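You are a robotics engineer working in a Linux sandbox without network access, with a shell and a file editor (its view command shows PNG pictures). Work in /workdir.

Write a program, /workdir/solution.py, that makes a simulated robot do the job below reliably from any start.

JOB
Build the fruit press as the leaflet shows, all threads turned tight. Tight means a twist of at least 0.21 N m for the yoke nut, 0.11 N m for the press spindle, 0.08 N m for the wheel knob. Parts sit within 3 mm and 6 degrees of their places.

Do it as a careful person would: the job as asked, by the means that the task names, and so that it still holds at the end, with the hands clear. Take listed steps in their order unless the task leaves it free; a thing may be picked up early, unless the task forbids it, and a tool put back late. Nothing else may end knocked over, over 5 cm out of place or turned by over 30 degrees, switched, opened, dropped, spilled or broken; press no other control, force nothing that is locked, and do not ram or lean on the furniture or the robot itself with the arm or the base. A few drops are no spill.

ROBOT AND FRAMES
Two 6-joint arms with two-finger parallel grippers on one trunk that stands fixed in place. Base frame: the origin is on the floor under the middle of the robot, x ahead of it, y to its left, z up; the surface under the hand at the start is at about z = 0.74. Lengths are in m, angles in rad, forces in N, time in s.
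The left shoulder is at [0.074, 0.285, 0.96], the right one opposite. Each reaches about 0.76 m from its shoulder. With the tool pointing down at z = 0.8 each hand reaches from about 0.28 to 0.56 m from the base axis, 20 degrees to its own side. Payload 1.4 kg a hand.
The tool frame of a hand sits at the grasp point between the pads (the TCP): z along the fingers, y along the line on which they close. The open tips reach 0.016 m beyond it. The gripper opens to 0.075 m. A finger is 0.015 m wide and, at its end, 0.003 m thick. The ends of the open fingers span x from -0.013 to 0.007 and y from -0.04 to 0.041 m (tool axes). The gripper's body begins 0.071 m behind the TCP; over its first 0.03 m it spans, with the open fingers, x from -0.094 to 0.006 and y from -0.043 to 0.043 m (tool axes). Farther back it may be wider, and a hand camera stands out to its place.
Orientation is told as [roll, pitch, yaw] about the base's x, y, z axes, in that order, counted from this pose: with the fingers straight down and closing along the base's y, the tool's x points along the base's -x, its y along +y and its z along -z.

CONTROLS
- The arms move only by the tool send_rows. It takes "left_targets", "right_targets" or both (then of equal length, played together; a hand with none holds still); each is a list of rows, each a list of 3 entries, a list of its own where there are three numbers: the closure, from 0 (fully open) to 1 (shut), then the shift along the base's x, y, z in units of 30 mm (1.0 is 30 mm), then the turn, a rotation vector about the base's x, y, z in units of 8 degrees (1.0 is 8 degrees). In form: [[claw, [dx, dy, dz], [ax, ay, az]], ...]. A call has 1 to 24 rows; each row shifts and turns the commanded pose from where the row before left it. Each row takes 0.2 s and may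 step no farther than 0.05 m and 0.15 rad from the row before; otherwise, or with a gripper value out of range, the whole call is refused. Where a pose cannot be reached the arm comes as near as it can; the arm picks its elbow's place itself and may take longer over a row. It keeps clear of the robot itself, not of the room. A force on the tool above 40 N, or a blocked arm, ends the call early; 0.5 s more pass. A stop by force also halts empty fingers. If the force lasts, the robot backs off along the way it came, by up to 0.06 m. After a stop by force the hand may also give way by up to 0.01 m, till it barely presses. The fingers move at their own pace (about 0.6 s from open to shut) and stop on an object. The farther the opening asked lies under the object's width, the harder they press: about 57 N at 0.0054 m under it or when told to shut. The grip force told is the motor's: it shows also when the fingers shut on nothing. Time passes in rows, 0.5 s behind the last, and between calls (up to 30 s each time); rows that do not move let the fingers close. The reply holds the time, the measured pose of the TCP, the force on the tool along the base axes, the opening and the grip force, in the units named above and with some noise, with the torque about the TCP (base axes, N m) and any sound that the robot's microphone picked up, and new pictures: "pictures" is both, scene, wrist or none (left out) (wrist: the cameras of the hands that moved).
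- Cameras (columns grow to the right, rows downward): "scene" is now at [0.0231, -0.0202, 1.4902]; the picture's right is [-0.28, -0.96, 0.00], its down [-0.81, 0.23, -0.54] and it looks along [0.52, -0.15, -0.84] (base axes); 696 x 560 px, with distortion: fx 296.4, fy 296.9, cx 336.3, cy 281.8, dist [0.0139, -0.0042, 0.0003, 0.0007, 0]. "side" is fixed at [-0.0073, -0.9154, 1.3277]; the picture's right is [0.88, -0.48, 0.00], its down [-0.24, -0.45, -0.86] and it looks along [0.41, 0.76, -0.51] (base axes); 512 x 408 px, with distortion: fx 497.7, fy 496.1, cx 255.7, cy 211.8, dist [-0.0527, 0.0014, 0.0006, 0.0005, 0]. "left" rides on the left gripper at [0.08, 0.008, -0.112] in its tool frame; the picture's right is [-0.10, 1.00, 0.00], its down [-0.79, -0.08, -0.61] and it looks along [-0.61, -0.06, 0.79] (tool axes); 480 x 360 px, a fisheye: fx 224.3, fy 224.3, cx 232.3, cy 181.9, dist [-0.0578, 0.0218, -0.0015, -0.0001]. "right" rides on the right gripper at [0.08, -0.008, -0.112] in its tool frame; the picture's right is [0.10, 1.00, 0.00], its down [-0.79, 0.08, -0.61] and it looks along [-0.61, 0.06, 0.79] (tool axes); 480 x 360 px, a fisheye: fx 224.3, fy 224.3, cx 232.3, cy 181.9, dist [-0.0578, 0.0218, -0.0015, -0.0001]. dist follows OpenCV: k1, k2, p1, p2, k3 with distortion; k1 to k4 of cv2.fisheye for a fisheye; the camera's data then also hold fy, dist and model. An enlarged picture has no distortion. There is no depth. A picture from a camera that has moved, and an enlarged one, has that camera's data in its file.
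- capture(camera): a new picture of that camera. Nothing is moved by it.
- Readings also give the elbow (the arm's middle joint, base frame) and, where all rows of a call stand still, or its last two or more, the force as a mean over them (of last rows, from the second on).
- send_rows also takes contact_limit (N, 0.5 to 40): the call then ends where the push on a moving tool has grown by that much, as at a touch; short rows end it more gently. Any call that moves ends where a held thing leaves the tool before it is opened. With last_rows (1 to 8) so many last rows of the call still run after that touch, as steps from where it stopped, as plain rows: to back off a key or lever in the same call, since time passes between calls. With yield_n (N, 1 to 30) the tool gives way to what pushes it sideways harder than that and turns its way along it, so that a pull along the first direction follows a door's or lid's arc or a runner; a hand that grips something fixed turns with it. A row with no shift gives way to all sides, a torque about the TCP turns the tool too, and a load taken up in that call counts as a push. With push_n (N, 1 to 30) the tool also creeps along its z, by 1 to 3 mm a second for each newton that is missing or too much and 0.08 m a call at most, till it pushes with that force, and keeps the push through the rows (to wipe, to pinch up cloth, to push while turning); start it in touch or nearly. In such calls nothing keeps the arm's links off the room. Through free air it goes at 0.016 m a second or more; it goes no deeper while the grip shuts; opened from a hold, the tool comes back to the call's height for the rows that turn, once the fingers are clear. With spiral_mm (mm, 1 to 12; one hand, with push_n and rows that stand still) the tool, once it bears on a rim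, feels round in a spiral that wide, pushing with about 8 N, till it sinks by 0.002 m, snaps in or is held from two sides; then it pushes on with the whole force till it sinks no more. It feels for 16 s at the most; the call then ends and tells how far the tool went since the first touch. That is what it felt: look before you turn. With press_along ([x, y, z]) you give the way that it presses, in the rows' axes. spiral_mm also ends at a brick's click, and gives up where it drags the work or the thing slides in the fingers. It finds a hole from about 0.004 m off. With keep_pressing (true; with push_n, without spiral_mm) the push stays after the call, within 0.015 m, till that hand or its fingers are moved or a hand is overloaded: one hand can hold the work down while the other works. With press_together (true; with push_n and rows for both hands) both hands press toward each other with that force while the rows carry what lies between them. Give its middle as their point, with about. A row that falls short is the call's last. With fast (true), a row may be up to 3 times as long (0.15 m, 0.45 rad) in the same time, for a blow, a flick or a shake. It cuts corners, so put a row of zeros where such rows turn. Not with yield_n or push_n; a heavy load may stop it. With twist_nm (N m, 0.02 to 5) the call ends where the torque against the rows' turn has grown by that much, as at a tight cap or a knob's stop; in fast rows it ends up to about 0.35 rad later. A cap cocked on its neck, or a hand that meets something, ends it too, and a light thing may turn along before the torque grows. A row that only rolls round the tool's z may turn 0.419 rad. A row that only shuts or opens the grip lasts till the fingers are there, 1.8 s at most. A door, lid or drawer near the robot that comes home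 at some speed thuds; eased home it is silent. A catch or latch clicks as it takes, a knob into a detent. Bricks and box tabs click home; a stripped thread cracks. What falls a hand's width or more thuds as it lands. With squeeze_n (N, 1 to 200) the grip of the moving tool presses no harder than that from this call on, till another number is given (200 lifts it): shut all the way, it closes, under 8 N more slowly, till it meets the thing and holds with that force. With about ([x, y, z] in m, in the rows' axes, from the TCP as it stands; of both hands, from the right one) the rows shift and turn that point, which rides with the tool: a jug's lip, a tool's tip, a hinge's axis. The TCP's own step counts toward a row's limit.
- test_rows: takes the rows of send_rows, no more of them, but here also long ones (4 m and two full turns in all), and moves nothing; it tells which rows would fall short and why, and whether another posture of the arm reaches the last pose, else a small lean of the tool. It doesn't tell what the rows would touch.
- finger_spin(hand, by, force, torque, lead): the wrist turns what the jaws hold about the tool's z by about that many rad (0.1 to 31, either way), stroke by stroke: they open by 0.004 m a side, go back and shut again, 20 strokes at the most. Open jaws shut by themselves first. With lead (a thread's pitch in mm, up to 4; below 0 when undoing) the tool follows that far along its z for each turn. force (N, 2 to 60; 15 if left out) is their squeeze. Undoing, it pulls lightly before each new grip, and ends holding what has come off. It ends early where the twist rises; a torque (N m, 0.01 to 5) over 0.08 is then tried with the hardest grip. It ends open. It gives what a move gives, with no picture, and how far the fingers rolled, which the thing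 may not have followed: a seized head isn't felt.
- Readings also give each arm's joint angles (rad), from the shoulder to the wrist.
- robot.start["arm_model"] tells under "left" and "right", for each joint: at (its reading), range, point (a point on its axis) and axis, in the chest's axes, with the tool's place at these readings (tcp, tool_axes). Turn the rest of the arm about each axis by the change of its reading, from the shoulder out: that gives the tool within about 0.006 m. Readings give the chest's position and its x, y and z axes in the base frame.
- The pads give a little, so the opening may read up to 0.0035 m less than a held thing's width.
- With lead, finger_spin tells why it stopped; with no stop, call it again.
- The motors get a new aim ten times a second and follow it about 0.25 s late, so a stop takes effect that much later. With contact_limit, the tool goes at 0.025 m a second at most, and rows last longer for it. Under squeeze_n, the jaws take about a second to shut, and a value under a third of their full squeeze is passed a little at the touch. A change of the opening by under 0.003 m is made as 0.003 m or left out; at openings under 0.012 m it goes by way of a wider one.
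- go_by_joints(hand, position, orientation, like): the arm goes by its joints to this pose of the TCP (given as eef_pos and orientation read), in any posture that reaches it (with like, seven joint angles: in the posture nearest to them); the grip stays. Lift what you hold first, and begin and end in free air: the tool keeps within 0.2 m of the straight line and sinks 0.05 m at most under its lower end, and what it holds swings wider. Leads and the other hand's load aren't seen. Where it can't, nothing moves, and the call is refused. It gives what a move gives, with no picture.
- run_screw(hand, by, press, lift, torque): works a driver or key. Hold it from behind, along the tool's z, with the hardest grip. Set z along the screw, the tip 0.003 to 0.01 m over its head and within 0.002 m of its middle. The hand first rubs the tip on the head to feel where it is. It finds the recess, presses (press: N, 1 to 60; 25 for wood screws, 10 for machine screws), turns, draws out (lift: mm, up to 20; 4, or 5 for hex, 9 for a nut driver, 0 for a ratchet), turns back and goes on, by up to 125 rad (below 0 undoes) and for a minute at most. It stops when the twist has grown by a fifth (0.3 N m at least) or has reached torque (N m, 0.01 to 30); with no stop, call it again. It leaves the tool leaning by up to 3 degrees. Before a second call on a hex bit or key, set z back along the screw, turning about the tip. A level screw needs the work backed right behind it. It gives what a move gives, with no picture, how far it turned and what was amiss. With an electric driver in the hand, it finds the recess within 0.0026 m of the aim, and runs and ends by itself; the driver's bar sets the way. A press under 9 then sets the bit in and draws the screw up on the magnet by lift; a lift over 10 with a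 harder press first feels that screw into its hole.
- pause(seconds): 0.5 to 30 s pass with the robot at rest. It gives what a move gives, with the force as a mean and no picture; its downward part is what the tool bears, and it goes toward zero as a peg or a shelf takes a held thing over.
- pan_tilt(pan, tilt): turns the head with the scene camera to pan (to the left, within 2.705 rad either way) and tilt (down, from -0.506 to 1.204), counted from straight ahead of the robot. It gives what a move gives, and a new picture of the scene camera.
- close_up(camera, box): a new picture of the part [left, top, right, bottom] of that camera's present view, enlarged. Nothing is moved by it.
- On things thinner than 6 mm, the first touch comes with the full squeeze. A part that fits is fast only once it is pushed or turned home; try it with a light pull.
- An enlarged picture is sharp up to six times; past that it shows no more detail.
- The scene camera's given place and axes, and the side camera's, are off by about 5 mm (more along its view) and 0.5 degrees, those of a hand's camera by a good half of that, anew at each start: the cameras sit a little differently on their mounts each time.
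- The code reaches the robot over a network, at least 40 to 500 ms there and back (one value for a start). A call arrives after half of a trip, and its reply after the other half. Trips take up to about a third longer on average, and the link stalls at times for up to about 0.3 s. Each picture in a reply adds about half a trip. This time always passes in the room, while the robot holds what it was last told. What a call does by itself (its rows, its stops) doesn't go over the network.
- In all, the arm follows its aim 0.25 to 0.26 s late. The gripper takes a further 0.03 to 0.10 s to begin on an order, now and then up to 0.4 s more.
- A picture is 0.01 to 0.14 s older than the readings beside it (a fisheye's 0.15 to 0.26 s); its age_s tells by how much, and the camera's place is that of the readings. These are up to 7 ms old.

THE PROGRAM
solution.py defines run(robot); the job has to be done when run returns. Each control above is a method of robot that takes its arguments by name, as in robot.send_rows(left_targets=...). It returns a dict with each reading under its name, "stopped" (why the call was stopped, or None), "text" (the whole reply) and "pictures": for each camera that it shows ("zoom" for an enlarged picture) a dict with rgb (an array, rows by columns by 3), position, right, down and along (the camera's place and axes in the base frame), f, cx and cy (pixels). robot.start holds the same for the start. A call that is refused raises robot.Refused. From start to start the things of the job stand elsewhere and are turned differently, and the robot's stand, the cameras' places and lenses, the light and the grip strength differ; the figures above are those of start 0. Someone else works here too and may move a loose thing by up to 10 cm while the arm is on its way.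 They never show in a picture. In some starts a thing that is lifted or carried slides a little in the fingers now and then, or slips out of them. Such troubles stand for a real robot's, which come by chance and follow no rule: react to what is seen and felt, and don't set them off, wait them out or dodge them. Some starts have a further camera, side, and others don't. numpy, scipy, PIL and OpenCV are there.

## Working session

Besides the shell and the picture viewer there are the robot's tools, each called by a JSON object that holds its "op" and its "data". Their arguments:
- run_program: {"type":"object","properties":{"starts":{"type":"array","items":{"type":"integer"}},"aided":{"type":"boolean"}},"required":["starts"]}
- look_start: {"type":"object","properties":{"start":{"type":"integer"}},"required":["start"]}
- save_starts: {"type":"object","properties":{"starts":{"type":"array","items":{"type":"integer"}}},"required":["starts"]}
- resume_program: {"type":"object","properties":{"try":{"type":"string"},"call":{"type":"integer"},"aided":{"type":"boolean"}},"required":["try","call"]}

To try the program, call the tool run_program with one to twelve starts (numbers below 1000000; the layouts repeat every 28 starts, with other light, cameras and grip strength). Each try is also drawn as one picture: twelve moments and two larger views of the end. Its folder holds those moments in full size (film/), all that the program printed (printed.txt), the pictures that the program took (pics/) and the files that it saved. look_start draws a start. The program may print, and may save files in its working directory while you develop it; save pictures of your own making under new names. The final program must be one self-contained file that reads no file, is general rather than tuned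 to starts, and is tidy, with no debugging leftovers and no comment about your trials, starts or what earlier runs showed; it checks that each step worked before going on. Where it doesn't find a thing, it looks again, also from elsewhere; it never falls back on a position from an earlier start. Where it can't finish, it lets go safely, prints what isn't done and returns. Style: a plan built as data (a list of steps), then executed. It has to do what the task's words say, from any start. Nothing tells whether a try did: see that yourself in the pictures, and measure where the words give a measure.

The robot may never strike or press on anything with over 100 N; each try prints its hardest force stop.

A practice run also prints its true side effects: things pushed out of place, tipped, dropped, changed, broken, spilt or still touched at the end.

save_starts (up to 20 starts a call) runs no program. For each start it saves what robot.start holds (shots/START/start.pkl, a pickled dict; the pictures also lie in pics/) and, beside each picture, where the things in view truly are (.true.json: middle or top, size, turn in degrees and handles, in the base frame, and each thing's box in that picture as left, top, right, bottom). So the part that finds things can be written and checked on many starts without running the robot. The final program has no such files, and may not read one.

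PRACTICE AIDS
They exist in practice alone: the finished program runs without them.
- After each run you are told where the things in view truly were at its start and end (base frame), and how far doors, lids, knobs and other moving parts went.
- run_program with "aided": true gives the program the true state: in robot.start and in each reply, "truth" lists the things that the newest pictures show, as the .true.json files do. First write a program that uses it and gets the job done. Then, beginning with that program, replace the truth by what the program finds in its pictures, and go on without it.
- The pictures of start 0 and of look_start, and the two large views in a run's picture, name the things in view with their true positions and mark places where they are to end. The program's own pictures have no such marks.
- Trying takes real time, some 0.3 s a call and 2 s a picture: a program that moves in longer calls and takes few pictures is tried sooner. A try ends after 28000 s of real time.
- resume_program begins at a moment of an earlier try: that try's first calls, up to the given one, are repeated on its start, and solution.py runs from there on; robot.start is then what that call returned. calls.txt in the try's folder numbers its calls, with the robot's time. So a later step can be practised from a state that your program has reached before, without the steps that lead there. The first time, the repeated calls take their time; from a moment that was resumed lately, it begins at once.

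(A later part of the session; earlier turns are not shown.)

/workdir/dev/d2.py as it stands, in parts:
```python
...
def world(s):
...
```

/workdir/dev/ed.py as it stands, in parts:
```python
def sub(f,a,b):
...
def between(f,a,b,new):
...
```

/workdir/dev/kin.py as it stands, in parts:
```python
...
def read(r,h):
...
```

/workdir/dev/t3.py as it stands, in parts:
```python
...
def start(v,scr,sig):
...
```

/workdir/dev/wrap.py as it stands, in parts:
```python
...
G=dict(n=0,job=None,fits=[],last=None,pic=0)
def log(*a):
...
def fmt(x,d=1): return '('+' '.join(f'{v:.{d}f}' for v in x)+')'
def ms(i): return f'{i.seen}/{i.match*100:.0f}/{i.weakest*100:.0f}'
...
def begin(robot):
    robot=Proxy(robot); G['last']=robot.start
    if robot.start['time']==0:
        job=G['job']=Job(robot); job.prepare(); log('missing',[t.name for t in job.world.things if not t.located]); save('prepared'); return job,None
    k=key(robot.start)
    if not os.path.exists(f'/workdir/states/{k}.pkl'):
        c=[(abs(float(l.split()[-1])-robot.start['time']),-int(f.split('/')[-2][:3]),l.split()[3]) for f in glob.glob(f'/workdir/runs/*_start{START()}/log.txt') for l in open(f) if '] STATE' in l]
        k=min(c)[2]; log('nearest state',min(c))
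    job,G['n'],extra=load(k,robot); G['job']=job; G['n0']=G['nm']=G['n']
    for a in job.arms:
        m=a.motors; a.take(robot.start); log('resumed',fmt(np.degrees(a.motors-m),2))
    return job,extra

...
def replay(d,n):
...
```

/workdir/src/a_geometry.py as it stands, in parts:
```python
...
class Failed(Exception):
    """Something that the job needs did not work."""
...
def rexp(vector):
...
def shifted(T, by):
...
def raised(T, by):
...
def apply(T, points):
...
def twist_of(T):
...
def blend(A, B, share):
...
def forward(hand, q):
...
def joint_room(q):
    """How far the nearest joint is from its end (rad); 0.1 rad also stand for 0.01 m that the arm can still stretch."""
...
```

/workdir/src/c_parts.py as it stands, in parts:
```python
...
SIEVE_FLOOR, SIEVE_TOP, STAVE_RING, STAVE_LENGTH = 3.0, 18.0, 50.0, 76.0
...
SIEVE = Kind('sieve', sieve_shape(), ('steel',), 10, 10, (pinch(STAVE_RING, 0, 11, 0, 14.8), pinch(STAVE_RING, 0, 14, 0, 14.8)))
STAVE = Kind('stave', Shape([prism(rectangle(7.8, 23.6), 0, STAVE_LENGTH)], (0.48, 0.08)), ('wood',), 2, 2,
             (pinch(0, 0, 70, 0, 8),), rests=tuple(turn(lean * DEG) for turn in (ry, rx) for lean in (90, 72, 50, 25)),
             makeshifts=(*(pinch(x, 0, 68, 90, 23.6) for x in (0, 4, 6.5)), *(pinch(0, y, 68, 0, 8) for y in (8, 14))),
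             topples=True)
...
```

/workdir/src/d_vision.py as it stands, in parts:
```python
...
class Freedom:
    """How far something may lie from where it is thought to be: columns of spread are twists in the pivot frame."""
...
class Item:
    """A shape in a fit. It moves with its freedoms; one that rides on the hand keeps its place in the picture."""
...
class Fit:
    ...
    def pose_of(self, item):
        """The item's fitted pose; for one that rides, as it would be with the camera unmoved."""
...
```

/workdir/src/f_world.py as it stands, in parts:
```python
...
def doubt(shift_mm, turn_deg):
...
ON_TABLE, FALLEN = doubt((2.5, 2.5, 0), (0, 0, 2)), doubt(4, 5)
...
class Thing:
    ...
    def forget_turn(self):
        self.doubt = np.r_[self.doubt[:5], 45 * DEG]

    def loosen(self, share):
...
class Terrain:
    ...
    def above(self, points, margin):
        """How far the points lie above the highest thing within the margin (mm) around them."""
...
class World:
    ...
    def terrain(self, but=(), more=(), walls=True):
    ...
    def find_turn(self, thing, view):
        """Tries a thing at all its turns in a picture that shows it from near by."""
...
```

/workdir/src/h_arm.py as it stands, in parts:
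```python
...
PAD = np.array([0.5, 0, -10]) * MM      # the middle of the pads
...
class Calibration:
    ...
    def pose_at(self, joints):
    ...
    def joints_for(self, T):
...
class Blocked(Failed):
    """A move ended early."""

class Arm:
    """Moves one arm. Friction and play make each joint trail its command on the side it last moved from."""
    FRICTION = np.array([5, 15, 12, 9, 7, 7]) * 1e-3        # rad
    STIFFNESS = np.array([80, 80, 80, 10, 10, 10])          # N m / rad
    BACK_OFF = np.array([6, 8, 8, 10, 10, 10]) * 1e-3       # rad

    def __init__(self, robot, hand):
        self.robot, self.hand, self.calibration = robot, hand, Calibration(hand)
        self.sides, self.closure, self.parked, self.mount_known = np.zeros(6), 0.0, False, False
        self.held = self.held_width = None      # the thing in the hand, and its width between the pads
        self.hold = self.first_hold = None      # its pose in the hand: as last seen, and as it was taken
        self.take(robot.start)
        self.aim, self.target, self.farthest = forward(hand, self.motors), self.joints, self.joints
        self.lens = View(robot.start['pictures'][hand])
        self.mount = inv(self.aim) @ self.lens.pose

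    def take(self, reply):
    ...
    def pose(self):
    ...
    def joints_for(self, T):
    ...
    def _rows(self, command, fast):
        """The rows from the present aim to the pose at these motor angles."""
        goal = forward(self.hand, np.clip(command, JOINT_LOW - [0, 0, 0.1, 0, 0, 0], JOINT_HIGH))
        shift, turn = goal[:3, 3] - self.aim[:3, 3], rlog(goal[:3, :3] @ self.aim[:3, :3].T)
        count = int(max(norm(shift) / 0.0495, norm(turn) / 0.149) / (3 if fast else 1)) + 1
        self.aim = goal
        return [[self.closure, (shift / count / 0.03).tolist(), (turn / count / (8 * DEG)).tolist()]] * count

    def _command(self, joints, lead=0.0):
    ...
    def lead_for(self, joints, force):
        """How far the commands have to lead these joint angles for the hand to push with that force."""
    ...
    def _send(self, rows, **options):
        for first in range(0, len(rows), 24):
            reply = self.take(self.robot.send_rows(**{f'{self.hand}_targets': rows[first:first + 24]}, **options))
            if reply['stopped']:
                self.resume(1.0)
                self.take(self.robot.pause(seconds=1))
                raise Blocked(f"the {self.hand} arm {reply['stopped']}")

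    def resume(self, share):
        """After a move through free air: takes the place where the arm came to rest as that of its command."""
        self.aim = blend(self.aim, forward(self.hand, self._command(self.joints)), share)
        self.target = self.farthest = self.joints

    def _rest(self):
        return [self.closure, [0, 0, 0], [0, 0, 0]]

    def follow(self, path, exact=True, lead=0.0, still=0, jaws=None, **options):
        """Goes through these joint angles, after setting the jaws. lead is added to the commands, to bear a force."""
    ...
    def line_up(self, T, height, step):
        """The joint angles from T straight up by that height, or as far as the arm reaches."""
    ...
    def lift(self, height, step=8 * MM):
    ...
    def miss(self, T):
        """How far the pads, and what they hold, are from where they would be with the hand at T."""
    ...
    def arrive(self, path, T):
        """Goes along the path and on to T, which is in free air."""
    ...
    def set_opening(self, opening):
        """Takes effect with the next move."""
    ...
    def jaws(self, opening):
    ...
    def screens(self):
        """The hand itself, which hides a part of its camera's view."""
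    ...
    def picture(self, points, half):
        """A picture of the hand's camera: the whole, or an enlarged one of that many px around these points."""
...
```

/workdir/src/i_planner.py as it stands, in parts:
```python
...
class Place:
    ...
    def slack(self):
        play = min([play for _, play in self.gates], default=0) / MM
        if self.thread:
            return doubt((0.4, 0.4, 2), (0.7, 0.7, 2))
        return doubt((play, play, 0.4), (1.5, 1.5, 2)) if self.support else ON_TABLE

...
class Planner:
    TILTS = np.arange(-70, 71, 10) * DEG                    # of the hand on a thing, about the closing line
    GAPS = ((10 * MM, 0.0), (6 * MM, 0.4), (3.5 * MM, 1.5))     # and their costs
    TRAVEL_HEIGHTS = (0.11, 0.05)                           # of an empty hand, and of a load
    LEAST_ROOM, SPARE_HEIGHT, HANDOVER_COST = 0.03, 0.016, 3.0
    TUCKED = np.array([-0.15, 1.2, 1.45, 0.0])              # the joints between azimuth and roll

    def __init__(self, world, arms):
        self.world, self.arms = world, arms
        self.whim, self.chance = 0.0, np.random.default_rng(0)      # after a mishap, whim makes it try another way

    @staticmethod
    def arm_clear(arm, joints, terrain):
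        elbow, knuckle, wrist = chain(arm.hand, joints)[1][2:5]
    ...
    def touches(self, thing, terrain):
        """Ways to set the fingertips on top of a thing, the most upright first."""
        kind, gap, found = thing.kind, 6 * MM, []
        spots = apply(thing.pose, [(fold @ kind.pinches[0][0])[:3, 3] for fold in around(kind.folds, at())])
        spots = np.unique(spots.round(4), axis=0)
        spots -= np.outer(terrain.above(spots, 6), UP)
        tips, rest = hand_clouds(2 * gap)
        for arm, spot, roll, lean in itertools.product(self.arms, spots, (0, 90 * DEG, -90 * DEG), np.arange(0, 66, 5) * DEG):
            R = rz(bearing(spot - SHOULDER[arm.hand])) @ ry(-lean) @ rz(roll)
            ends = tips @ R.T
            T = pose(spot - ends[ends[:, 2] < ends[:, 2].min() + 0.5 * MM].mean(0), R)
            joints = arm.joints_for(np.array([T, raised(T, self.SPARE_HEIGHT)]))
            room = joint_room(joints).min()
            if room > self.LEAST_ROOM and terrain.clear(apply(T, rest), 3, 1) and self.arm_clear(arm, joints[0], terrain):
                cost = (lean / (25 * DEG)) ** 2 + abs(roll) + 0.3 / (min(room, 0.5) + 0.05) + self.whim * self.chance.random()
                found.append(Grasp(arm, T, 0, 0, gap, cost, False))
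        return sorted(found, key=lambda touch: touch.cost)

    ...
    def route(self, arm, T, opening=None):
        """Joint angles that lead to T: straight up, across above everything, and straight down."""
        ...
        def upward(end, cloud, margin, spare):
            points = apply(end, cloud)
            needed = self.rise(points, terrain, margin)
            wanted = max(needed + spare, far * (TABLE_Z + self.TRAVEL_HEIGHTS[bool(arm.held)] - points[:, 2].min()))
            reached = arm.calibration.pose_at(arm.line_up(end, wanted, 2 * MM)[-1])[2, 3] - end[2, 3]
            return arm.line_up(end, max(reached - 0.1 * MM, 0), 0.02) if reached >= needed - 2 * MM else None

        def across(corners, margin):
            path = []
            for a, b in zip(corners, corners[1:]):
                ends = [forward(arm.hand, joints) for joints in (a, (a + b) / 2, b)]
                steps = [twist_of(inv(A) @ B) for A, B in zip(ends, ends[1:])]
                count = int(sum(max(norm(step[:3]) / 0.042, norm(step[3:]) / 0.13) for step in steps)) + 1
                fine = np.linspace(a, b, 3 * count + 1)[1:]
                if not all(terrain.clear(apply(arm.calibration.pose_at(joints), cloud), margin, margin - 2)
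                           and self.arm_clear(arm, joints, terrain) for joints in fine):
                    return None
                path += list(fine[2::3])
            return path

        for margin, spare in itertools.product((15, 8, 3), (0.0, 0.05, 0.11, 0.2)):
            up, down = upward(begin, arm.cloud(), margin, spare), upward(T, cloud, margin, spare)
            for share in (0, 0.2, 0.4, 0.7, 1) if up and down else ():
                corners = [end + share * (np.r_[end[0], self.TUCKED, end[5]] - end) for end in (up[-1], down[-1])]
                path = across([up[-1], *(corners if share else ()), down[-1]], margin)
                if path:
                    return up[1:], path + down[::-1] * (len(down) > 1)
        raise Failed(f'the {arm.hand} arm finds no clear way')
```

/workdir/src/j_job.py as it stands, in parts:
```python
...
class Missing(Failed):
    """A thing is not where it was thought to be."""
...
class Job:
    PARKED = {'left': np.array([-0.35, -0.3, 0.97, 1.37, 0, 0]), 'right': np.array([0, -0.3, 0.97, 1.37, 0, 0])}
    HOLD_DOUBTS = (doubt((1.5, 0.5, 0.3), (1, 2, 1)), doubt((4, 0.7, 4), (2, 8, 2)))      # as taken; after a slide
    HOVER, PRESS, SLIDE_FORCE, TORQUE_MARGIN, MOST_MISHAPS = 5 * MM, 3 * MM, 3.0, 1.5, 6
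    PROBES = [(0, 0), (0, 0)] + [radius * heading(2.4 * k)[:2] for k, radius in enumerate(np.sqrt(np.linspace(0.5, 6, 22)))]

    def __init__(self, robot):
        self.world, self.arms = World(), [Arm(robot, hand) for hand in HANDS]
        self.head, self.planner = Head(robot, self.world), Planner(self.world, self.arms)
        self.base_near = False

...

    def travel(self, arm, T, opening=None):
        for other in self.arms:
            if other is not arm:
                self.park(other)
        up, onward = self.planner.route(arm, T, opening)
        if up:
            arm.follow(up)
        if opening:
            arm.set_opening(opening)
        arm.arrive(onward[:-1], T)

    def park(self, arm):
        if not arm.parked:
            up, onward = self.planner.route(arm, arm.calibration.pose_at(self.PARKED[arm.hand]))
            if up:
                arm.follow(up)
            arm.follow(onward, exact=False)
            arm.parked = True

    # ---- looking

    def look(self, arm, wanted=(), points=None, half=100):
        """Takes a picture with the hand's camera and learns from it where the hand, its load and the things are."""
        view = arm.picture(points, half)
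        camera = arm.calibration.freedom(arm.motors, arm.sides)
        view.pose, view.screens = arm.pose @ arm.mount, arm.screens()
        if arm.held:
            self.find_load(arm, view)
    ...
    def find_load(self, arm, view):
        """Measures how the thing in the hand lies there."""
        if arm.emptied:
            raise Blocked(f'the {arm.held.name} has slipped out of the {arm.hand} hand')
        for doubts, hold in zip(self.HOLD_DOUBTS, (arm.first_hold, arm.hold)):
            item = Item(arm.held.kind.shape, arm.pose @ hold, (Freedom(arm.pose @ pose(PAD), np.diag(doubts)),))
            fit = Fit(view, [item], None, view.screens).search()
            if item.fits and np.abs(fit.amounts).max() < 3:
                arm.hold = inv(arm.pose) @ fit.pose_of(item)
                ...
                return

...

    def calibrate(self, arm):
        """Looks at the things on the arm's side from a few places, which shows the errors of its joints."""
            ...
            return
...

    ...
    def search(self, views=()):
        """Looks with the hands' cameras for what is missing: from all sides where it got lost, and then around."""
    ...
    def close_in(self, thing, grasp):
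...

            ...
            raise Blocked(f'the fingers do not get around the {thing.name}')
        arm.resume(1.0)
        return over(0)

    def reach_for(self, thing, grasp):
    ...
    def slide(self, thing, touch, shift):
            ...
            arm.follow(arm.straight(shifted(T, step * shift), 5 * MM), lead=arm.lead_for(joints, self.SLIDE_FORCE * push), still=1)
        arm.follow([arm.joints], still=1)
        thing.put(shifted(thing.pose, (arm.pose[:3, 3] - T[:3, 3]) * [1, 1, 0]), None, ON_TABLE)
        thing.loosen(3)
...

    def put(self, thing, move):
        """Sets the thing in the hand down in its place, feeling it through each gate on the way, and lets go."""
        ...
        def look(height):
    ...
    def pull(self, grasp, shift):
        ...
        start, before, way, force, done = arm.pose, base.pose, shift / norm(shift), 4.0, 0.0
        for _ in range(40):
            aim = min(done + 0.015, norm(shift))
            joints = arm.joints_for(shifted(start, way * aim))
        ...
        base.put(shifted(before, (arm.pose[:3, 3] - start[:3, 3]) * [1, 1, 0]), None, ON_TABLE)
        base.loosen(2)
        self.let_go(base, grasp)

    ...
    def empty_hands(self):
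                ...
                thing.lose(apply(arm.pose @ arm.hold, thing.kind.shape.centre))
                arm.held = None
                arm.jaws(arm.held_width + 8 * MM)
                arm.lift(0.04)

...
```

```bash
cd /workdir; grep -E "^\[[0-9]+\]  l rows" runs/030_start7/log.txt | cut -c1-130 | head -24; grep -h "out of reach" runs/0[12]*/log.txt runs/030_start13/log.txt | cut -c1-330 | head -20; sed -n 1,4p runs/030_start7/calls.txt
```

```text
[1]  l rows1 z230 lag (0.1 0.2 0.0) (-0.0 -0.0 -0.0) F (-0 -0 0) M (0.00 0.01 0.00) w70.0
[3]  l rows13 z558 lag (-4.3 2.5 4.4) (-0.1 -0.7 0.4) F (1 1 1) M (-0.02 0.04 -0.05) w70.0
[99]  l rows10 z279 lag (-0.4 -2.9 0.9) (-0.0 -0.4 0.1) F (0 -1 1) M (0.07 0.04 -0.03) w70.0
[101]  l rows8 z224 lag (-0.8 0.7 -4.6) (-0.2 0.3 -0.1) F (-1 1 0) M (0.00 -0.04 -0.03) w70.0
[103]  l rows12 z227 lag (-1.5 2.7 -0.9) (-0.0 0.6 0.9) F (0 -0 0) M (0.04 -0.01 0.00) w70.0
[105]  l rows11 z49 lag (-0.5 -1.3 0.5) (0.2 0.3 -0.9) F (-1 0 1) M (0.02 0.05 -0.03) w35.0
[108]  l rows12 z44 lag (-1.2 0.2 0.1) (0.1 0.2 -0.4) F (0 0 1) M (-0.01 0.00 -0.01) w35.0
[109]  l rows4 z23 lag (0.1 0.7 2.4) (0.0 0.1 -0.2) F (0 -0 1) M (0.04 0.05 -0.01) w35.0
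[110]  l rows1 z22 lag (-0.5 -0.2 -1.4) (-0.0 0.0 -0.0) F (2 -1 2) M (0.00 0.18 -0.02) w14.4
[111]  l rows4 z67 lag (-3.2 0.3 -6.4) (-0.2 0.9 0.1) F (-0 0 -3) M (-0.02 0.06 0.00) w14.4
[113]  l rows25 z70 lag (-5.4 7.5 -9.2) (1.3 2.0 0.0) F (-1 1 -2) M (0.17 0.06 0.00) w14.4
[115]  l rows11 z56 lag (-1.3 0.6 -2.3) (0.1 0.3 -0.1) F (0 -0 -2) M (0.14 0.05 -0.01) w14.4
[116]  l rows13 z57 lag (-0.1 1.0 -1.4) (0.0 -0.1 0.2) F (0 -1 -1) M (0.12 0.07 -0.03) w14.4
[118]  l rows13 z49 lag (0.2 0.6 2.5) (0.3 0.2 0.2) F (-2 1 0) M (-0.06 -0.02 -0.04) w14.4
[119]  l rows2 z49 lag (0.2 0.6 2.5) (0.3 0.2 0.2) F (0 2 0) M (-0.07 -0.02 -0.09) w14.4
[120]  l rows1 z48 lag (3.6 -4.6 -1.3) (-1.3 -1.0 -0.0) F (1 -1 0) M (0.01 -0.01 0.01) w34.4
[121]  l rows6 z77 lag (8.3 -9.1 4.0) (-2.0 -1.6 0.0) F (-1 0 -2) M (-0.05 0.00 -0.01) w34.4
[123]  l rows3 z131 lag (8.7 -9.6 5.0) (-2.2 -1.8 0.1) F (-2 1 -0) M (-0.05 0.06 -0.03) w34.4
[124]  l rows21 z568 lag (2.7 -7.1 14.1) (0.8 -1.1 2.2) F (2 1 3) M (0.02 0.01 -0.02) w34.4
[366]  l rows23 z426 lag (-141.6 -47.7 380.6) (2.4 -10.2 -18.0) F (1 -1 1) M (0.02 0.07 -0.04) w34.4
[371]  l rows10 z427 lag (264.6 -32.3 -130.2) (0.4 13.6 20.3) F (-0 1 -1) M (0.00 0.01 0.04) w34.4
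[379]  l rows23 z428 lag (-143.6 -47.9 383.3) (2.2 -10.4 -18.1) F (2 -0 -0) M (0.02 0.03 0.01) w34.4
[384]  l rows10 z436 lag (259.4 -32.4 -120.9) (0.2 12.8 19.8) F (1 -0 0) M (-0.02 -0.02 0.00) w34.4
[392]  l rows23 z438 lag (-148.6 -47.4 393.2) (2.2 -11.4 -18.2) F (1 -1 1) M (0.00 0.01 0.00) w34.4
[71] TEXT None right hand out of reach, approached as far as the arm can: row 1 (row 1: the arm can't take that pose from this posture; short by 0.0 m and 0.052 rad) | stops so far: 1
[304] TEXT None left hand out of reach, approached as far as the arm can: row 7 (row 7: the arm would meet the robot's body; short by 0.039 m and 0.07 rad) | stops so far: 1
[176] TEXT None right hand out of reach, approached as far as the arm can: row 21 (row 21: joint 4 at its end (1 is at the shoulder); short by 0.005 m and 0.122 rad)
[177] TEXT None right hand out of reach, approached as far as the arm can: row 2 (row 2: joint 4 at its end (1 is at the shoulder); short by 0.007 m and 0.122 rad)
[368] TEXT None right hand out of reach, approached as far as the arm can: row 1 (row 1: the arm can't take that pose from this posture; short by 0.0 m and 0.07 rad)
[117] TEXT None left hand out of reach, approached as far as the arm can: row 7 (row 7: the arm would meet the robot's body; short by 0.03 m and 0.07 rad)
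[412] TEXT None right hand out of reach, approached as far as the arm can: row 15 (row 15: joint 4 at its end (1 is at the shoulder); short by 0.01 m and 0.017 rad)
1 0.8 s send_rows
2 0.9 s close_up
3 4.4 s send_rows
4 5.2 s send_rows
```

```bash
cd /workdir/runs; grep -E "^\[(7[5-9]|8[0-6])\]" 018_start2/log.txt | cut -c1-170; python3 - <<'E'
import cv2,numpy as np
L=[('018_start2',77),('018_start2',78),('018_start0',116),('030_start12',318),('030_start13',300),('030_start7',234)]
ims=[cv2.resize(cv2.imread(f'{d}/ov/{n:04d}.jpg'),(560,560)) for d,n in L]
cv2.imwrite('/workdir/v/tmp.jpg',np.vstack([np.hstack(ims[:3]),np.hstack(ims[3:])]))
E
```

```text
[75]  r rows29 z112 lag (-2.2 0.8 -2.5) (0.0 0.8 -0.1) F (0 -1 1) M (0.01 0.02 0.00) w27.8
[76]  LOOK r corr (0.1 1.1 -0.7) (0.3 -0.5 0.2) rack:322/88/87 yoke:225/79/76 block:178/88/80 holder:143/83/79 0.2s
[77]  LOOK r corr (-0.5 0.3 0.3) (0.2 -0.0 0.0) rack:478/79/75(-0.3 -0.4 0.0) 9:266/66/20(-0.4 -0.3 0.0) yoke:337/89/82 8:238/54/52 0.2s
[78]  LOOK r corr (-0.1 0.0 0.0) (0.0 -0.0 0.0) rack:479/78/75(-0.0 0.0 0.0) 9:174/76/15(0.0 0.0 0.0) yoke:337/89/82 8:238/63/59 0.2s
[79]  LOOK r corr (0.1 -0.3 -0.1) (-0.1 -0.0 0.0) rack:323/87/87(-0.1 0.4 0.0) 9:97/81/35(0.0 0.3 0.0) yoke:225/79/77 block:178/87/78 0.2s
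[79] NOTE mishap the stave 9 is not where it was
[79] STATE recover 7bfaa5265bb7 call 75 t 126.4
[79] MISSING stave 9
[80]  r rows2 z130 lag (4.1 -2.1 3.8) (-0.5 -0.7 0.3) F (-0 -0 -1) M (-0.02 -0.02 0.00) w27.8
[81]  r rows17 z550 lag (-2.9 -1.2 4.9) (0.6 -1.0 0.6) F (0 -1 -1) M (0.01 -0.04 -0.03) w27.8
```

View /workdir/v/tmp.jpg

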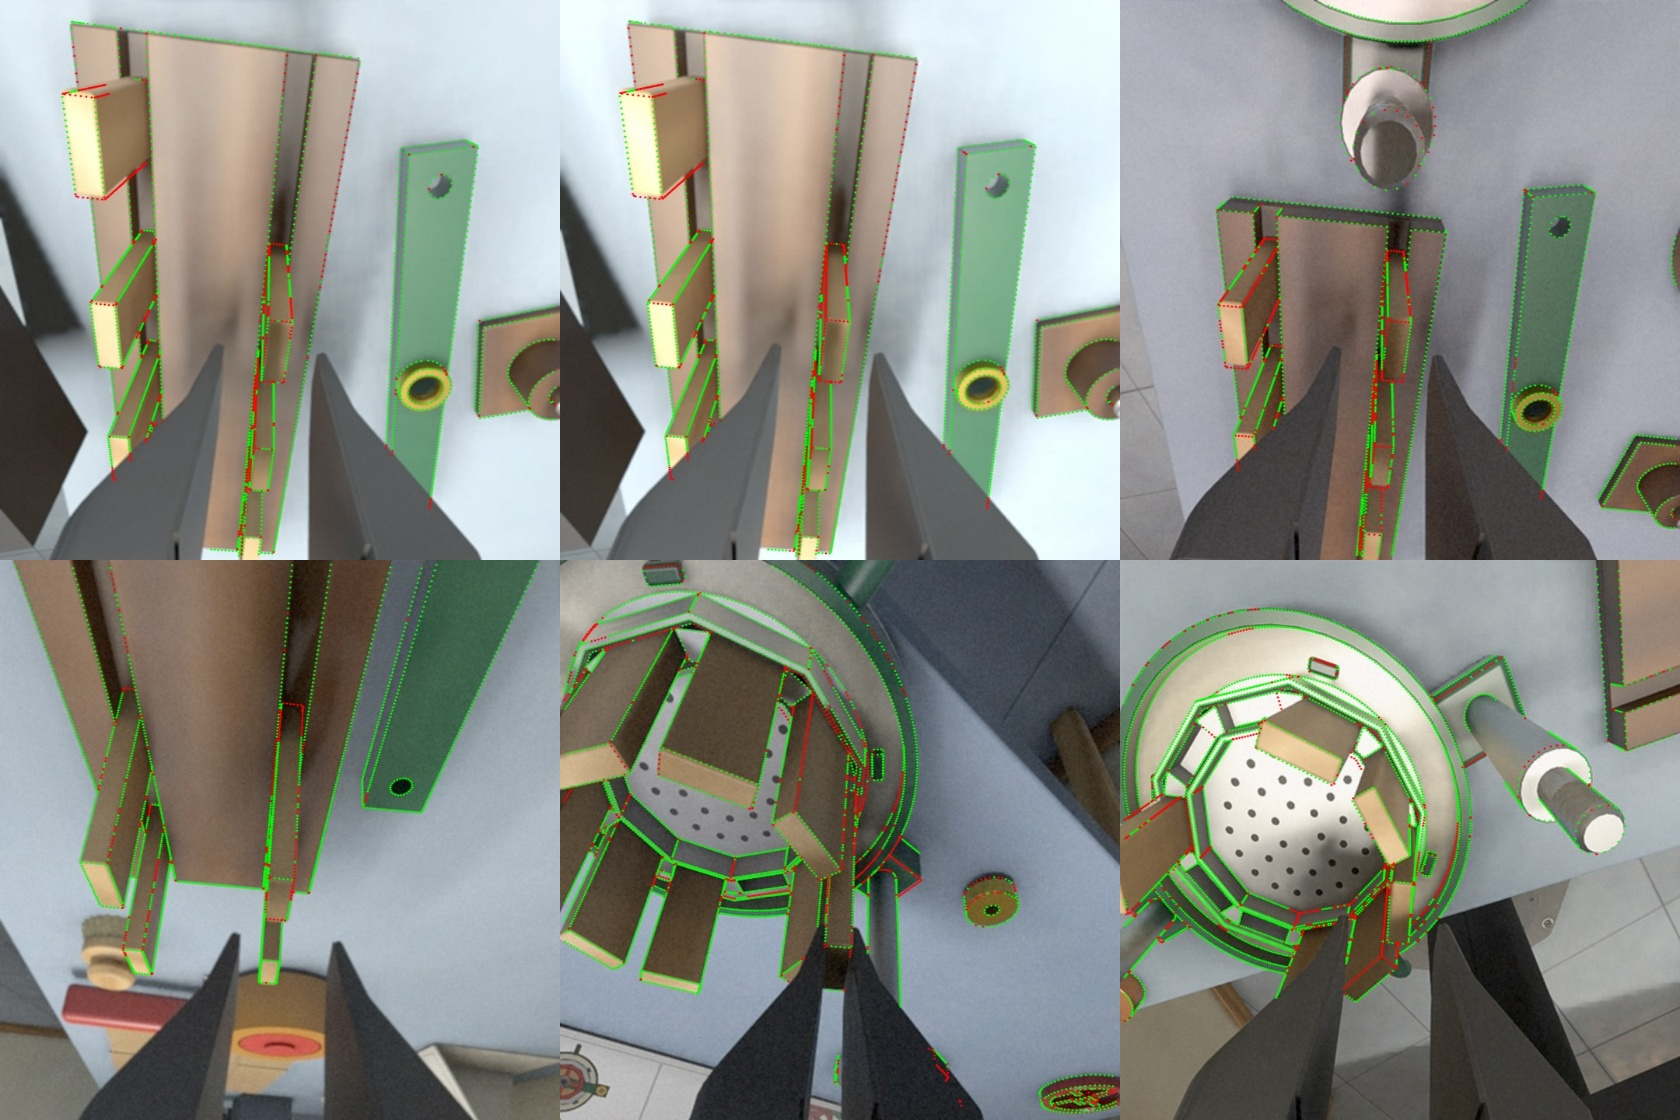

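```bash
cd /workdir/runs; grep -E "^\[(7[4-9]|8[0-9]|9[0-8]|14[89]|15[0-2])\]" 030_start12/log.txt | cut -c1-130; echo; grep -E "^\[(7[89]|8[0-9]|9[0-9]|10[0-2])\]" 030_start13/log.txt | cut -c1-100
```

```text
[74]  LOOK l corr (-0.1 -0.1 -0.3) (-0.1 0.0 -0.0) base:993/73/63(0.2 -0.4 0.0) block:119/86/81 yoke:28/22/4 0.2s
[75]  l rows12 z57 lag (0.6 1.7 -1.6) (-0.1 0.0 -0.0) F (0 0 2) M (0.01 0.01 0.01) w25.1
[76]  l rows5 z41 lag (-0.1 1.3 -0.2) (-0.2 0.4 0.1) F (1 0 4) M (-0.06 0.00 -0.04) w24.8
[77]  l rows1 z43 lag (0.6 0.0 2.2) (0.3 -0.5 -0.1) F (1 1 5) M (-0.06 0.00 -0.13) w4.9
[78]  l rows3 z44 lag (7.9 7.5 1.1) (0.1 -1.1 -0.2) F (8 4 -7) M (-0.25 0.13 -0.06) w4.9
[79]  l rows2 z44 lag (10.6 9.8 1.3) (0.9 -1.7 -0.3) F (9 5 -6) M (-0.23 0.17 -0.06) w4.9
[80]  l rows2 z44 lag (10.8 10.2 1.4) (1.0 -1.9 -0.3) F (10 6 -7) M (-0.20 0.14 -0.09) w4.9
[81]  l rows2 z45 lag (10.7 10.0 1.8) (1.0 -1.9 -0.4) F (11 7 -6) M (-0.23 0.15 -0.06) w4.9
[82]  l rows2 z45 lag (10.8 10.0 1.6) (1.0 -1.8 -0.3) F (11 9 -7) M (-0.01 0.08 -0.16) w4.9
[83]  l rows2 z45 lag (8.3 6.6 1.8) (0.9 -1.8 -0.0) F (13 8 -6) M (-0.08 0.01 0.00) w4.9
[84]  l rows2 z45 lag (8.4 6.8 2.2) (0.9 -1.8 -0.0) F (13 8 -5) M (0.00 -0.06 -0.05) w4.9
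[85]  l rows2 z45 lag (6.1 4.2 2.4) (1.0 -1.5 -0.0) F (12 8 -4) M (0.06 -0.01 -0.03) w4.9
[86]  l rows2 z46 lag (4.6 2.9 3.1) (0.8 -1.4 -0.1) F (13 8 -4) M (0.03 -0.09 -0.02) w4.9
[87]  l rows2 z47 lag (4.9 3.0 3.6) (1.0 -1.3 -0.1) F (14 8 -3) M (0.10 -0.03 -0.08) w4.9
[88]  l rows2 z47 lag (7.0 4.2 4.1) (0.9 -1.5 -0.0) F (14 10 -3) M (0.08 -0.08 -0.05) w4.6
[89]  l rows2 z48 lag (4.7 2.1 4.9) (1.1 -1.6 -0.0) F (16 8 -4) M (0.11 -0.12 -0.05) w4.9
[90]  l rows2 z48 lag (3.2 0.9 5.4) (0.6 -1.2 -0.1) F (13 8 -4) M (0.18 -0.19 -0.10) w4.6
[91] TEXT stopped in row 2 (left hand): the held thing left the tool; the commanded pose is now the measured one stopped in row 2 
[93]  l rows4 z39 lag (-1.2 1.0 -4.0) (-0.0 0.9 -0.2) F (1 -0 2) M (0.03 0.03 -0.04) w0.0
[94]  l rows1 z37 lag (-0.7 0.2 -1.7) (0.1 0.1 0.3) F (-0 0 1) M (0.00 0.02 -0.03) w25.1
[95]  l rows6 z68 lag (1.0 -0.7 1.8) (0.2 -0.2 0.2) F (0 0 -2) M (-0.01 -0.06 -0.01) w25.1
[96]  LOOK l corr (-2.2 2.0 -0.3) (0.9 -0.3 -0.3) base:1058/7/1(0.0 0.0 0.0) holder:111/87/85 block:68/52/38 knob:44/74/68 0.3s
[97]  LOOK l corr (-0.1 0.1 0.2) (-0.0 -0.0 -0.0) base:996/8/2(0.0 0.0 0.0) holder:123/88/85 block:68/52/38 knob:44/76/75 0.3s
[98]  LOOK l corr (0.4 -0.2 0.1) (-0.1 -0.0 0.0) base:712/8/4(0.0 0.0 0.0) block:104/63/60 holder:72/85/82 spindle:45/58/54 0.3s
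[98] NOTE mishap the press base is not where it was
[98] STATE recover 8370d4545060 call 95 t 165.7
[98] MISSING press base []
[148]  LOOK l corr (-0.2 -0.1 0.1) (-0.0 0.1 -0.0) sieve:2126/82/79(-0.0 0.1 0.0) hoop:128/82/50 base:60/66/56 cap:29/67/46 0.2s
[149]  l rows5 z25 lag (-0.9 0.3 0.7) (0.3 -0.1 0.1) F (-1 0 1) M (0.01 0.02 0.00) w35.1
[150]  l rows1 z24 lag (-0.7 0.1 -0.5) (0.2 0.1 0.0) F (1 0 2) M (-0.01 0.01 0.03) w14.3
[150] STATE put 1cf574664295 call 150 t 233.8
[151] TEXT stopped in row 5 (left hand): the held thing left the tool; the commanded pose is now the measured one stopped in row 5
[152] NOTE mishap the left arm stopped in row 5 (left hand): the held thing left the tool; the commanded pose is now the measured 
[152] STATE recover 4d1c214d3cf5 call 152 t 237.4

[78]  r rows5 z40 lag (-0.2 0.2 -0.8) (-0.0 0.2 -0.0) F (1 0 -0) M (-0.04 0.01 -0.03) w24.8
[79]  r rows1 z38 lag (0.7 0.4 -2.0) (0.2 -0.3 1.4) F (2 1 3) M (0.00 0.07 0.31) w3.8
[80]  r rows3 z39 lag (12.3 1.9 1.3) (0.8 -2.5 0.6) F (11 3 -8) M (-0.22 0.40 0.04) w3.8
[81]  r rows2 z39 lag (14.3 2.4 0.7) (1.2 -3.3 0.6) F (9 1 -7) M (-0.15 0.39 0.04) w4.2
[82]  r rows3 z39 lag (15.3 2.5 0.9) (1.2 -3.4 0.9) F (13 2 -8) M (-0.11 0.47 0.14) w4.2
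[83]  r rows2 z39 lag (14.2 2.4 1.1) (1.1 -3.1 0.8) F (14 2 -9) M (-0.12 0.36 0.13) w4.2
[84]  r rows2 z39 lag (12.3 2.8 1.2) (1.1 -2.6 0.5) F (15 3 -6) M (-0.09 0.28 0.05) w3.8
[85]  r rows2 z39 lag (9.2 2.5 1.4) (1.2 -1.9 0.4) F (15 4 -7) M (-0.06 0.27 0.19) w3.8
[86]  r rows2 z40 lag (7.6 2.9 1.7) (1.4 -1.5 0.3) F (16 2 -6) M (-0.06 0.24 0.14) w3.8
[87]  r rows2 z40 lag (6.3 3.2 2.1) (1.3 -1.3 0.0) F (17 4 -6) M (-0.02 0.21 0.08) w3.5
[88]  r rows2 z40 lag (3.3 3.3 2.5) (1.2 -1.0 0.1) F (15 5 -5) M (-0.02 0.14 0.09) w3.5
[89]  r rows2 z41 lag (1.6 3.4 2.8) (1.2 -0.4 -0.1) F (15 5 -5) M (-0.15 0.11 0.12) w3.5
[90]  r rows2 z41 lag (4.0 4.1 2.7) (1.5 -0.9 -0.2) F (16 4 -4) M (0.00 0.12 0.02) w3.5
[91]  r rows2 z41 lag (2.0 4.0 3.3) (1.4 -0.4 -0.3) F (16 5 -4) M (0.00 0.10 0.06) w3.5
[92]  r rows3 z41 lag (2.9 4.8 3.1) (1.4 -0.6 -0.1) F (16 5 -2) M (0.03 0.12 0.10) w3.5
[93]  r rows2 z41 lag (1.9 4.3 3.4) (1.4 -0.3 -0.1) F (15 4 -3) M (0.03 0.01 0.09) w3.5
[94]  r rows2 z41 lag (2.4 3.9 3.0) (1.5 -0.4 0.0) F (17 6 -5) M (0.05 0.11 0.04) w3.5
[95]  r rows2 z41 lag (2.8 3.5 3.3) (1.1 -0.4 -0.1) F (15 5 -6) M (0.05 0.10 0.02) w3.5
[96]  r rows2 z41 lag (3.2 3.6 3.4) (1.3 -0.6 -0.1) F (16 5 -6) M (-0.05 0.07 0.05) w3.5
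[97] TEXT stopped in row 2 (right hand): the arm was blocked; the commanded pose is now the measured
[99]  r rows3 z42 lag (-2.6 6.2 4.0) (1.2 0.9 0.3) F (-3 2 4) M (0.06 -0.19 -0.02) w3.2
[100]  r rows1 z37 lag (-0.9 -4.1 -4.6) (-0.9 0.7 0.0) F (-2 2 3) M (0.04 -0.10 -0.02) w24.1
[101]  r rows6 z63 lag (-3.0 -11.8 -7.4) (-2.1 0.9 -0.1) F (-0 -0 -1) M (0.04 0.03 -0.01) w24.1
[102]  LOOK r corr (0.7 1.2 -0.4) (-0.0 0.0 0.1) base:639/71/69(1.5 -0.6 0.0) sieve:360/47/37 nut:65
[102] PULL (-27.3 -12.5 0.0)
[102] STATE pull d4e300796b0f call 101 t 155.4
```

```bash
cd /workdir/dev; grep -E "^\[(41[1-4])\]" ../runs/030_start13/log.txt | cut -c1-130; cat > e_.py <<'E'
from ed import *
sub('f_world.py',"self.doubt = np.r_[self.doubt[:5], 45 * DEG]","self.doubt = np.r_[self.doubt[:5], 45 * DEG * bool(self.kind.looks)]")
sub('c_parts.py',"0, STAVE_LENGTH)], (0.48, 0.08))","0, STAVE_LENGTH)], (0.48, 0.3))")
sub('i_planner.py',"return doubt((play, play, 0.4), (1.5, 1.5, 2)) if self.support else ON_TABLE","return doubt((play / 2, play / 2, 0.4), (1.5, 1.5, 1)) if self.support else ON_TABLE")
between('j_job.py',"        for doubts, hold in zip(self.HOLD_DOUBTS","    def calibrate(",'''        kind, bar = arm.held.kind, 0.0
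        pivot = arm.pose @ pose(PAD, ry(np.arctan2(arm.hold[0, 2], arm.hold[2, 2])))
        for slid, hold in enumerate((arm.first_hold, arm.hold)):
            spread = np.diag(self.HOLD_DOUBTS[slid])[:, :5 if kind is STAVE else 6]
            item = Item(kind.shape, arm.pose @ hold, (Freedom(pivot, spread),))
            fit = Fit(view, [item], None, view.screens).search()
            if np.abs(fit.amounts).max() > 3.3:
                continue
            if item.fits and item.weakest > bar:
                arm.hold = inv(arm.pose) @ fit.pose_of(item)
                arm.first_hold = arm.hold if slid else arm.first_hold
            bar = item.weakest + 0.12
            if item.weakest > 0.58:
                return

    def sight(self, arm, thing, points):
        """A look that has to show the thing, or something that rests on it. In the rack, a stave may show faintly."""
        def shows(points, share):
            for link in thing.stack:
                link.loosen(share)
            view = self.look(arm, thing.stack, points)
            if thing.doubt[5] > 20 * DEG:
                self.world.find_turn(thing, view)
            return (any(other.shown for other in self.world.things if thing in other.stack)
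                    or share > 1 and thing.support is self.world.rack and thing.support.shown and not thing.absent)
        if not (shows(points, 0.4) or shows(points, 1.5) or (shows(None, 3) and shows(points, 0.4))):
            raise Missing(thing)

''')
sub('j_job.py',"doubt((4, 0.7, 4), (2, 8, 2)))","doubt((5, 0.7, 4), (2, 8, 2)))")
between('j_job.py',"    def travel(self","    # ---- looking",'''    def go(self, arm, T, opening, exact):
        for _ in range(3):
            up, onward = self.planner.route(arm, T, opening)
            with contextlib.suppress(FellShort):
                if up:
                    arm.follow(up)
                if opening:
                    arm.set_opening(opening)
                return arm.arrive(onward[:-1], T) if exact else arm.follow(onward, exact=False)
        raise Failed(f'the {arm.hand} arm does not get there')

    def travel(self, arm, T, opening=None):
        for other in self.arms:
            if other is not arm:
                self.park(other)
        self.go(arm, T, opening, True)

    def park(self, arm):
        if not arm.parked:
            self.go(arm, arm.calibration.pose_at(self.PARKED[arm.hand]), None, False)
            arm.parked = True

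''')
sub('j_job.py','''        arm.resume(1.0)
        arm.jaws(grasp.opening)
        arm.lift(''','''        arm.relax()
        arm.jaws(grasp.opening)
        arm.lift(''')
sub('j_job.py','''                arm.held = None
                arm.jaws(arm.held_width + 8 * MM)''','''                arm.held = None
                arm.relax()
                arm.jaws(arm.held_width + 8 * MM)''')
sub('j_job.py','''        arm.follow([arm.joints], still=1)
        thing.put(shifted(thing.pose''','''        thing.put(shifted(thing.pose''')
between('j_job.py',"        for _ in range(40):\n            aim = min(done","        base.loosen(2)",'''        with contextlib.suppress(Blocked):
            for _ in range(40):
                aim = min(done + 0.015, norm(shift))
                joints = arm.joints_for(shifted(start, way * aim))
                arm.follow([joints], lead=arm.lead_for(joints, way * force + UP * 4), still=1)
                moved = arm.pose[:3, 3] - start[:3, 3]
                base.put(shifted(before, moved * [1, 1, 0]), None, ON_TABLE)
                done = moved @ way
                force += (aim - done - 2 * MM) * 130
                if done > norm(shift) - 5 * MM or force > 25 or moved[2] > 3.5 * MM:
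                    break
''')
sub('h_arm.py','''class Arm:
''','''class FellShort(Blocked):
    """The arm could not follow the way that it was told."""


class Arm:
''')
sub('h_arm.py','''        self.aim, self.target, self.farthest = forward(hand, self.motors), self.joints, self.joints
''','''        self.target = self.farthest = self.joints
        self.aim = self.unladen_aim = forward(hand, self.motors)        # the command, with and without a load's sag
''')
sub('h_arm.py','''        self.aim = goal
''','''        self.aim, self.unladen_aim = goal, pose(self.unladen_aim[:3, 3] + shift, rexp(turn) @ self.unladen_aim[:3, :3])
''')
between('h_arm.py',"            if reply['stopped']:","    def _rest(",'''            if reply['stopped'] or 'out of reach' in reply['text']:
                goal = self.calibration.pose_at(self.target)
                self.resume(1.0)
                self.unladen_aim = self.aim
                if reply['stopped']:
                    self.take(self.robot.pause(seconds=1))
                    raise Blocked(f"the {self.hand} arm {reply['stopped']}")
                if self.miss(goal) > 0.015:
                    raise FellShort(f'the {self.hand} arm falls short')
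                return

    def resume(self, share):
        """After a move through free air: takes the place where the arm came to rest as that of its command."""
        self.aim = blend(self.aim, forward(self.hand, self._command(self.joints)), share)
        self.target = self.farthest = self.joints
        if not self.held:
            self.unladen_aim = self.aim

    def relax(self):
        """Stays in place, but neither pushes nor bears a load any longer."""
        self.aim, self.target, self.farthest = self.unladen_aim, self.joints, self.joints
        self.follow([self.joints])

''')
sub('i_planner.py',"TUCKED = np.array([-0.15, 1.2, 1.45, 0.0])              # the joints between azimuth and roll",
"""TUCKED = np.array([-0.15, 1.2, 1.35, 0.0])              # the joints between azimuth and roll
    BENDING, WELL_BENT = np.array([0, -0.5, 1, -0.5, 0, 0]), 0.8    # how the elbow bends under a steady hand, and how far""")
sub('i_planner.py','''            reached = arm.calibration.pose_at(arm.line_up(end, wanted, 2 * MM)[-1])[2, 3] - end[2, 3]
            return arm.line_up(end, max(reached - 0.1 * MM, 0), 0.02) if reached >= needed - 2 * MM else None
''','''            line = np.array(arm.line_up(end, wanted, 2 * MM))
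            heights = np.array([arm.calibration.pose_at(joints)[2, 3] for joints in line]) - end[2, 3]
            height = heights[(joint_room(line) > 0.08) | (heights < needed + MM)].max()
            return arm.line_up(end, max(height - 0.1 * MM, 0), 0.02) if height >= needed - 2 * MM else None
''')
sub('i_planner.py','''                fine = np.linspace(a, b, 3 * count + 1)[1:]
''','''                fine = np.linspace(a, b, 3 * count + 1)[1:] if norm(b - a) else []
''')
sub('i_planner.py','''                corners = [end + share * (np.r_[end[0], self.TUCKED, end[5]] - end) for end in (up[-1], down[-1])]
                path = across([up[-1], *(corners if share else ()), down[-1]], margin)
                if path:
                    return up[1:], path + down[::-1] * (len(down) > 1)
''','''                corners = [end + self.BENDING * far * max(0, self.WELL_BENT - end[2]) for end in (up[-1], down[-1])]
                corners = [end + share * (np.r_[end[0], self.TUCKED, end[5]] - end) for end in corners]
                path = across([up[-1], *corners, down[-1]], margin)
                if path is not None:
                    return up[1:], path + down[::-1] * (len(down) > 1 or not path)
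''')
sub('i_planner.py','''            T = pose(spot - ends[ends[:, 2] < ends[:, 2].min() + 0.5 * MM].mean(0), R)
''','''            T = pose(spot - ends[ends[:, 2] < ends[:, 2].min() + 0.5 * MM].mean(0), R)
            T = raised(T, -terrain.above(apply(T, tips), 1).min())
''')
sub('i_planner.py','''        spots -= np.outer(terrain.above(spots, 6), UP)
''','')
E
python3 e_.py; cat > tmpq.py <<'E'
from wrap import *
W=sys.modules['wrap']; W.log=lambda *a:None
for d in sys.argv[1:]:
    d='/workdir/runs/'+d; L=open(d+'/log.txt').read()
    import re
    ns=[int(m[1]) for m in re.finditer(r'\[(\d+)\]  LOOK.* held ',L)]
    D=[]
    for n in ns:
        job,arm,a,k=replay(d,n); pts=a[1] if len(a)>1 else k.get('points')
        if n==139: pass
        H=arm.hold; F0=arm.first_hold; G['fits']=[]
        v=arm.picture(pts,100); v.screens=arm.screens(); job.find_load(arm,v)
        dd=twist_of(pose(-PAD)@arm.hold@inv(F0)@pose(PAD))*U
        if arm.held.kind is STAVE: D.append(dd)
        if arm.first_hold is not F0 or n in(139,330,334) : print(d[-7:],n,arm.held.name,[ms(f.items[0]) for f in G['fits']],fmt(dd))
    print(len(ns),np.std(D,0))
E
export OMP_NUM_THREADS=1 OPENBLAS_NUM_THREADS=1; python3 tmpq.py 030_start5 030_start7 > /tmp/a.txt 2>&1 & python3 tmpq.py 030_start12 030_start13; wait; cat /tmp/a.txt
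```

```text
[411]  LOOK r corr (-0.3 0.2 0.8) (-0.0 -0.0 0.1) yoke:508/81/68(-0.5 -0.4 -0.3) base:323/72/70(-0.0 -0.2 0.0) hoop:648/79/78 siev
[411] PLACED yoke (-0.3 0.4 -0.3 -0.1 -0.0 -0.0)
[411] STEP screw the two nuts tight
[411] CARRY first nut right tilt 20/20 gaps 10/10 cost 3.5 to press base (-94 0 156)
[411] STATE carry 4a7780116260 call 410 t 710.6
[412] TEXT None right hand out of reach, approached as far as the arm can: row 15 (row 15: joint 4 at its end (1 is at the shoulde
[412]  r rows21 z213 lag (-10.0 -0.4 95.5) (4.6 -3.4 -0.2) F (2 1 0) M (-0.04 0.06 0.01) w50.0
[413]  LOOK r corr (2.3 2.6 11.9) (1.2 -1.5 0.1) base:425/72/69 sieve:271/55/39 yoke:240/79/62 hoop:188/72/66 0.5s
[414]  LOOK r corr (-0.1 -0.2 -0.9) (-0.1 0.1 -0.0) nut:79/6/4(0.0 0.0 0.0) base:352/17/12 sieve:273/29/13 yoke:118/22/19 0.2s
start12 334 stave 7 ['224/68/63'] (-0.7 -0.2 0.1 0.6 -0.4 -0.3)
start12 371 stave 6 ['183/63/49', '182/63/49'] (0.1 -0.3 -0.6 -0.2 7.2 0.1)
start12 466 press block ['481/62/52', '491/63/53'] (3.0 -0.3 -1.2 -0.2 0.8 0.1)
39 [1.1769 0.2862 0.407  0.4787 1.8597 0.3232]
35 [0.4545 0.1209 0.142  0.503  0.867  0.3806]
_start5 67 stave 6 ['183/80/43', '175/86/65'] (5.1 0.7 -5.4 0.9 -4.4 -0.0)
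_start5 139 stave 8 ['204/84/84'] (0.5 -0.2 -0.0 -0.2 -1.0 0.0)
_start5 330 stave 8 ['197/69/38', '221/71/41'] (1.4 0.0 -0.3 0.5 -5.4 -0.2)
_start5 334 stave 8 ['214/44/24', '201/65/48'] (-1.3 -0.1 1.6 0.5 -12.4 0.3)
49 [1.0368 0.1247 0.9144 0.2674 2.2843 0.0805]
_start7 114 sieve ['2037/79/73', '2037/81/75'] (-0.3 -0.1 -4.2 -1.2 0.1 -0.1)
_start7 316 stave 7 ['137/53/47', '51/71/69'] (3.4 -0.4 -3.0 0.1 -4.4 -1.1)
33 [0.7603 0.181  0.5868 0.5353 1.5947 0.2268]
```

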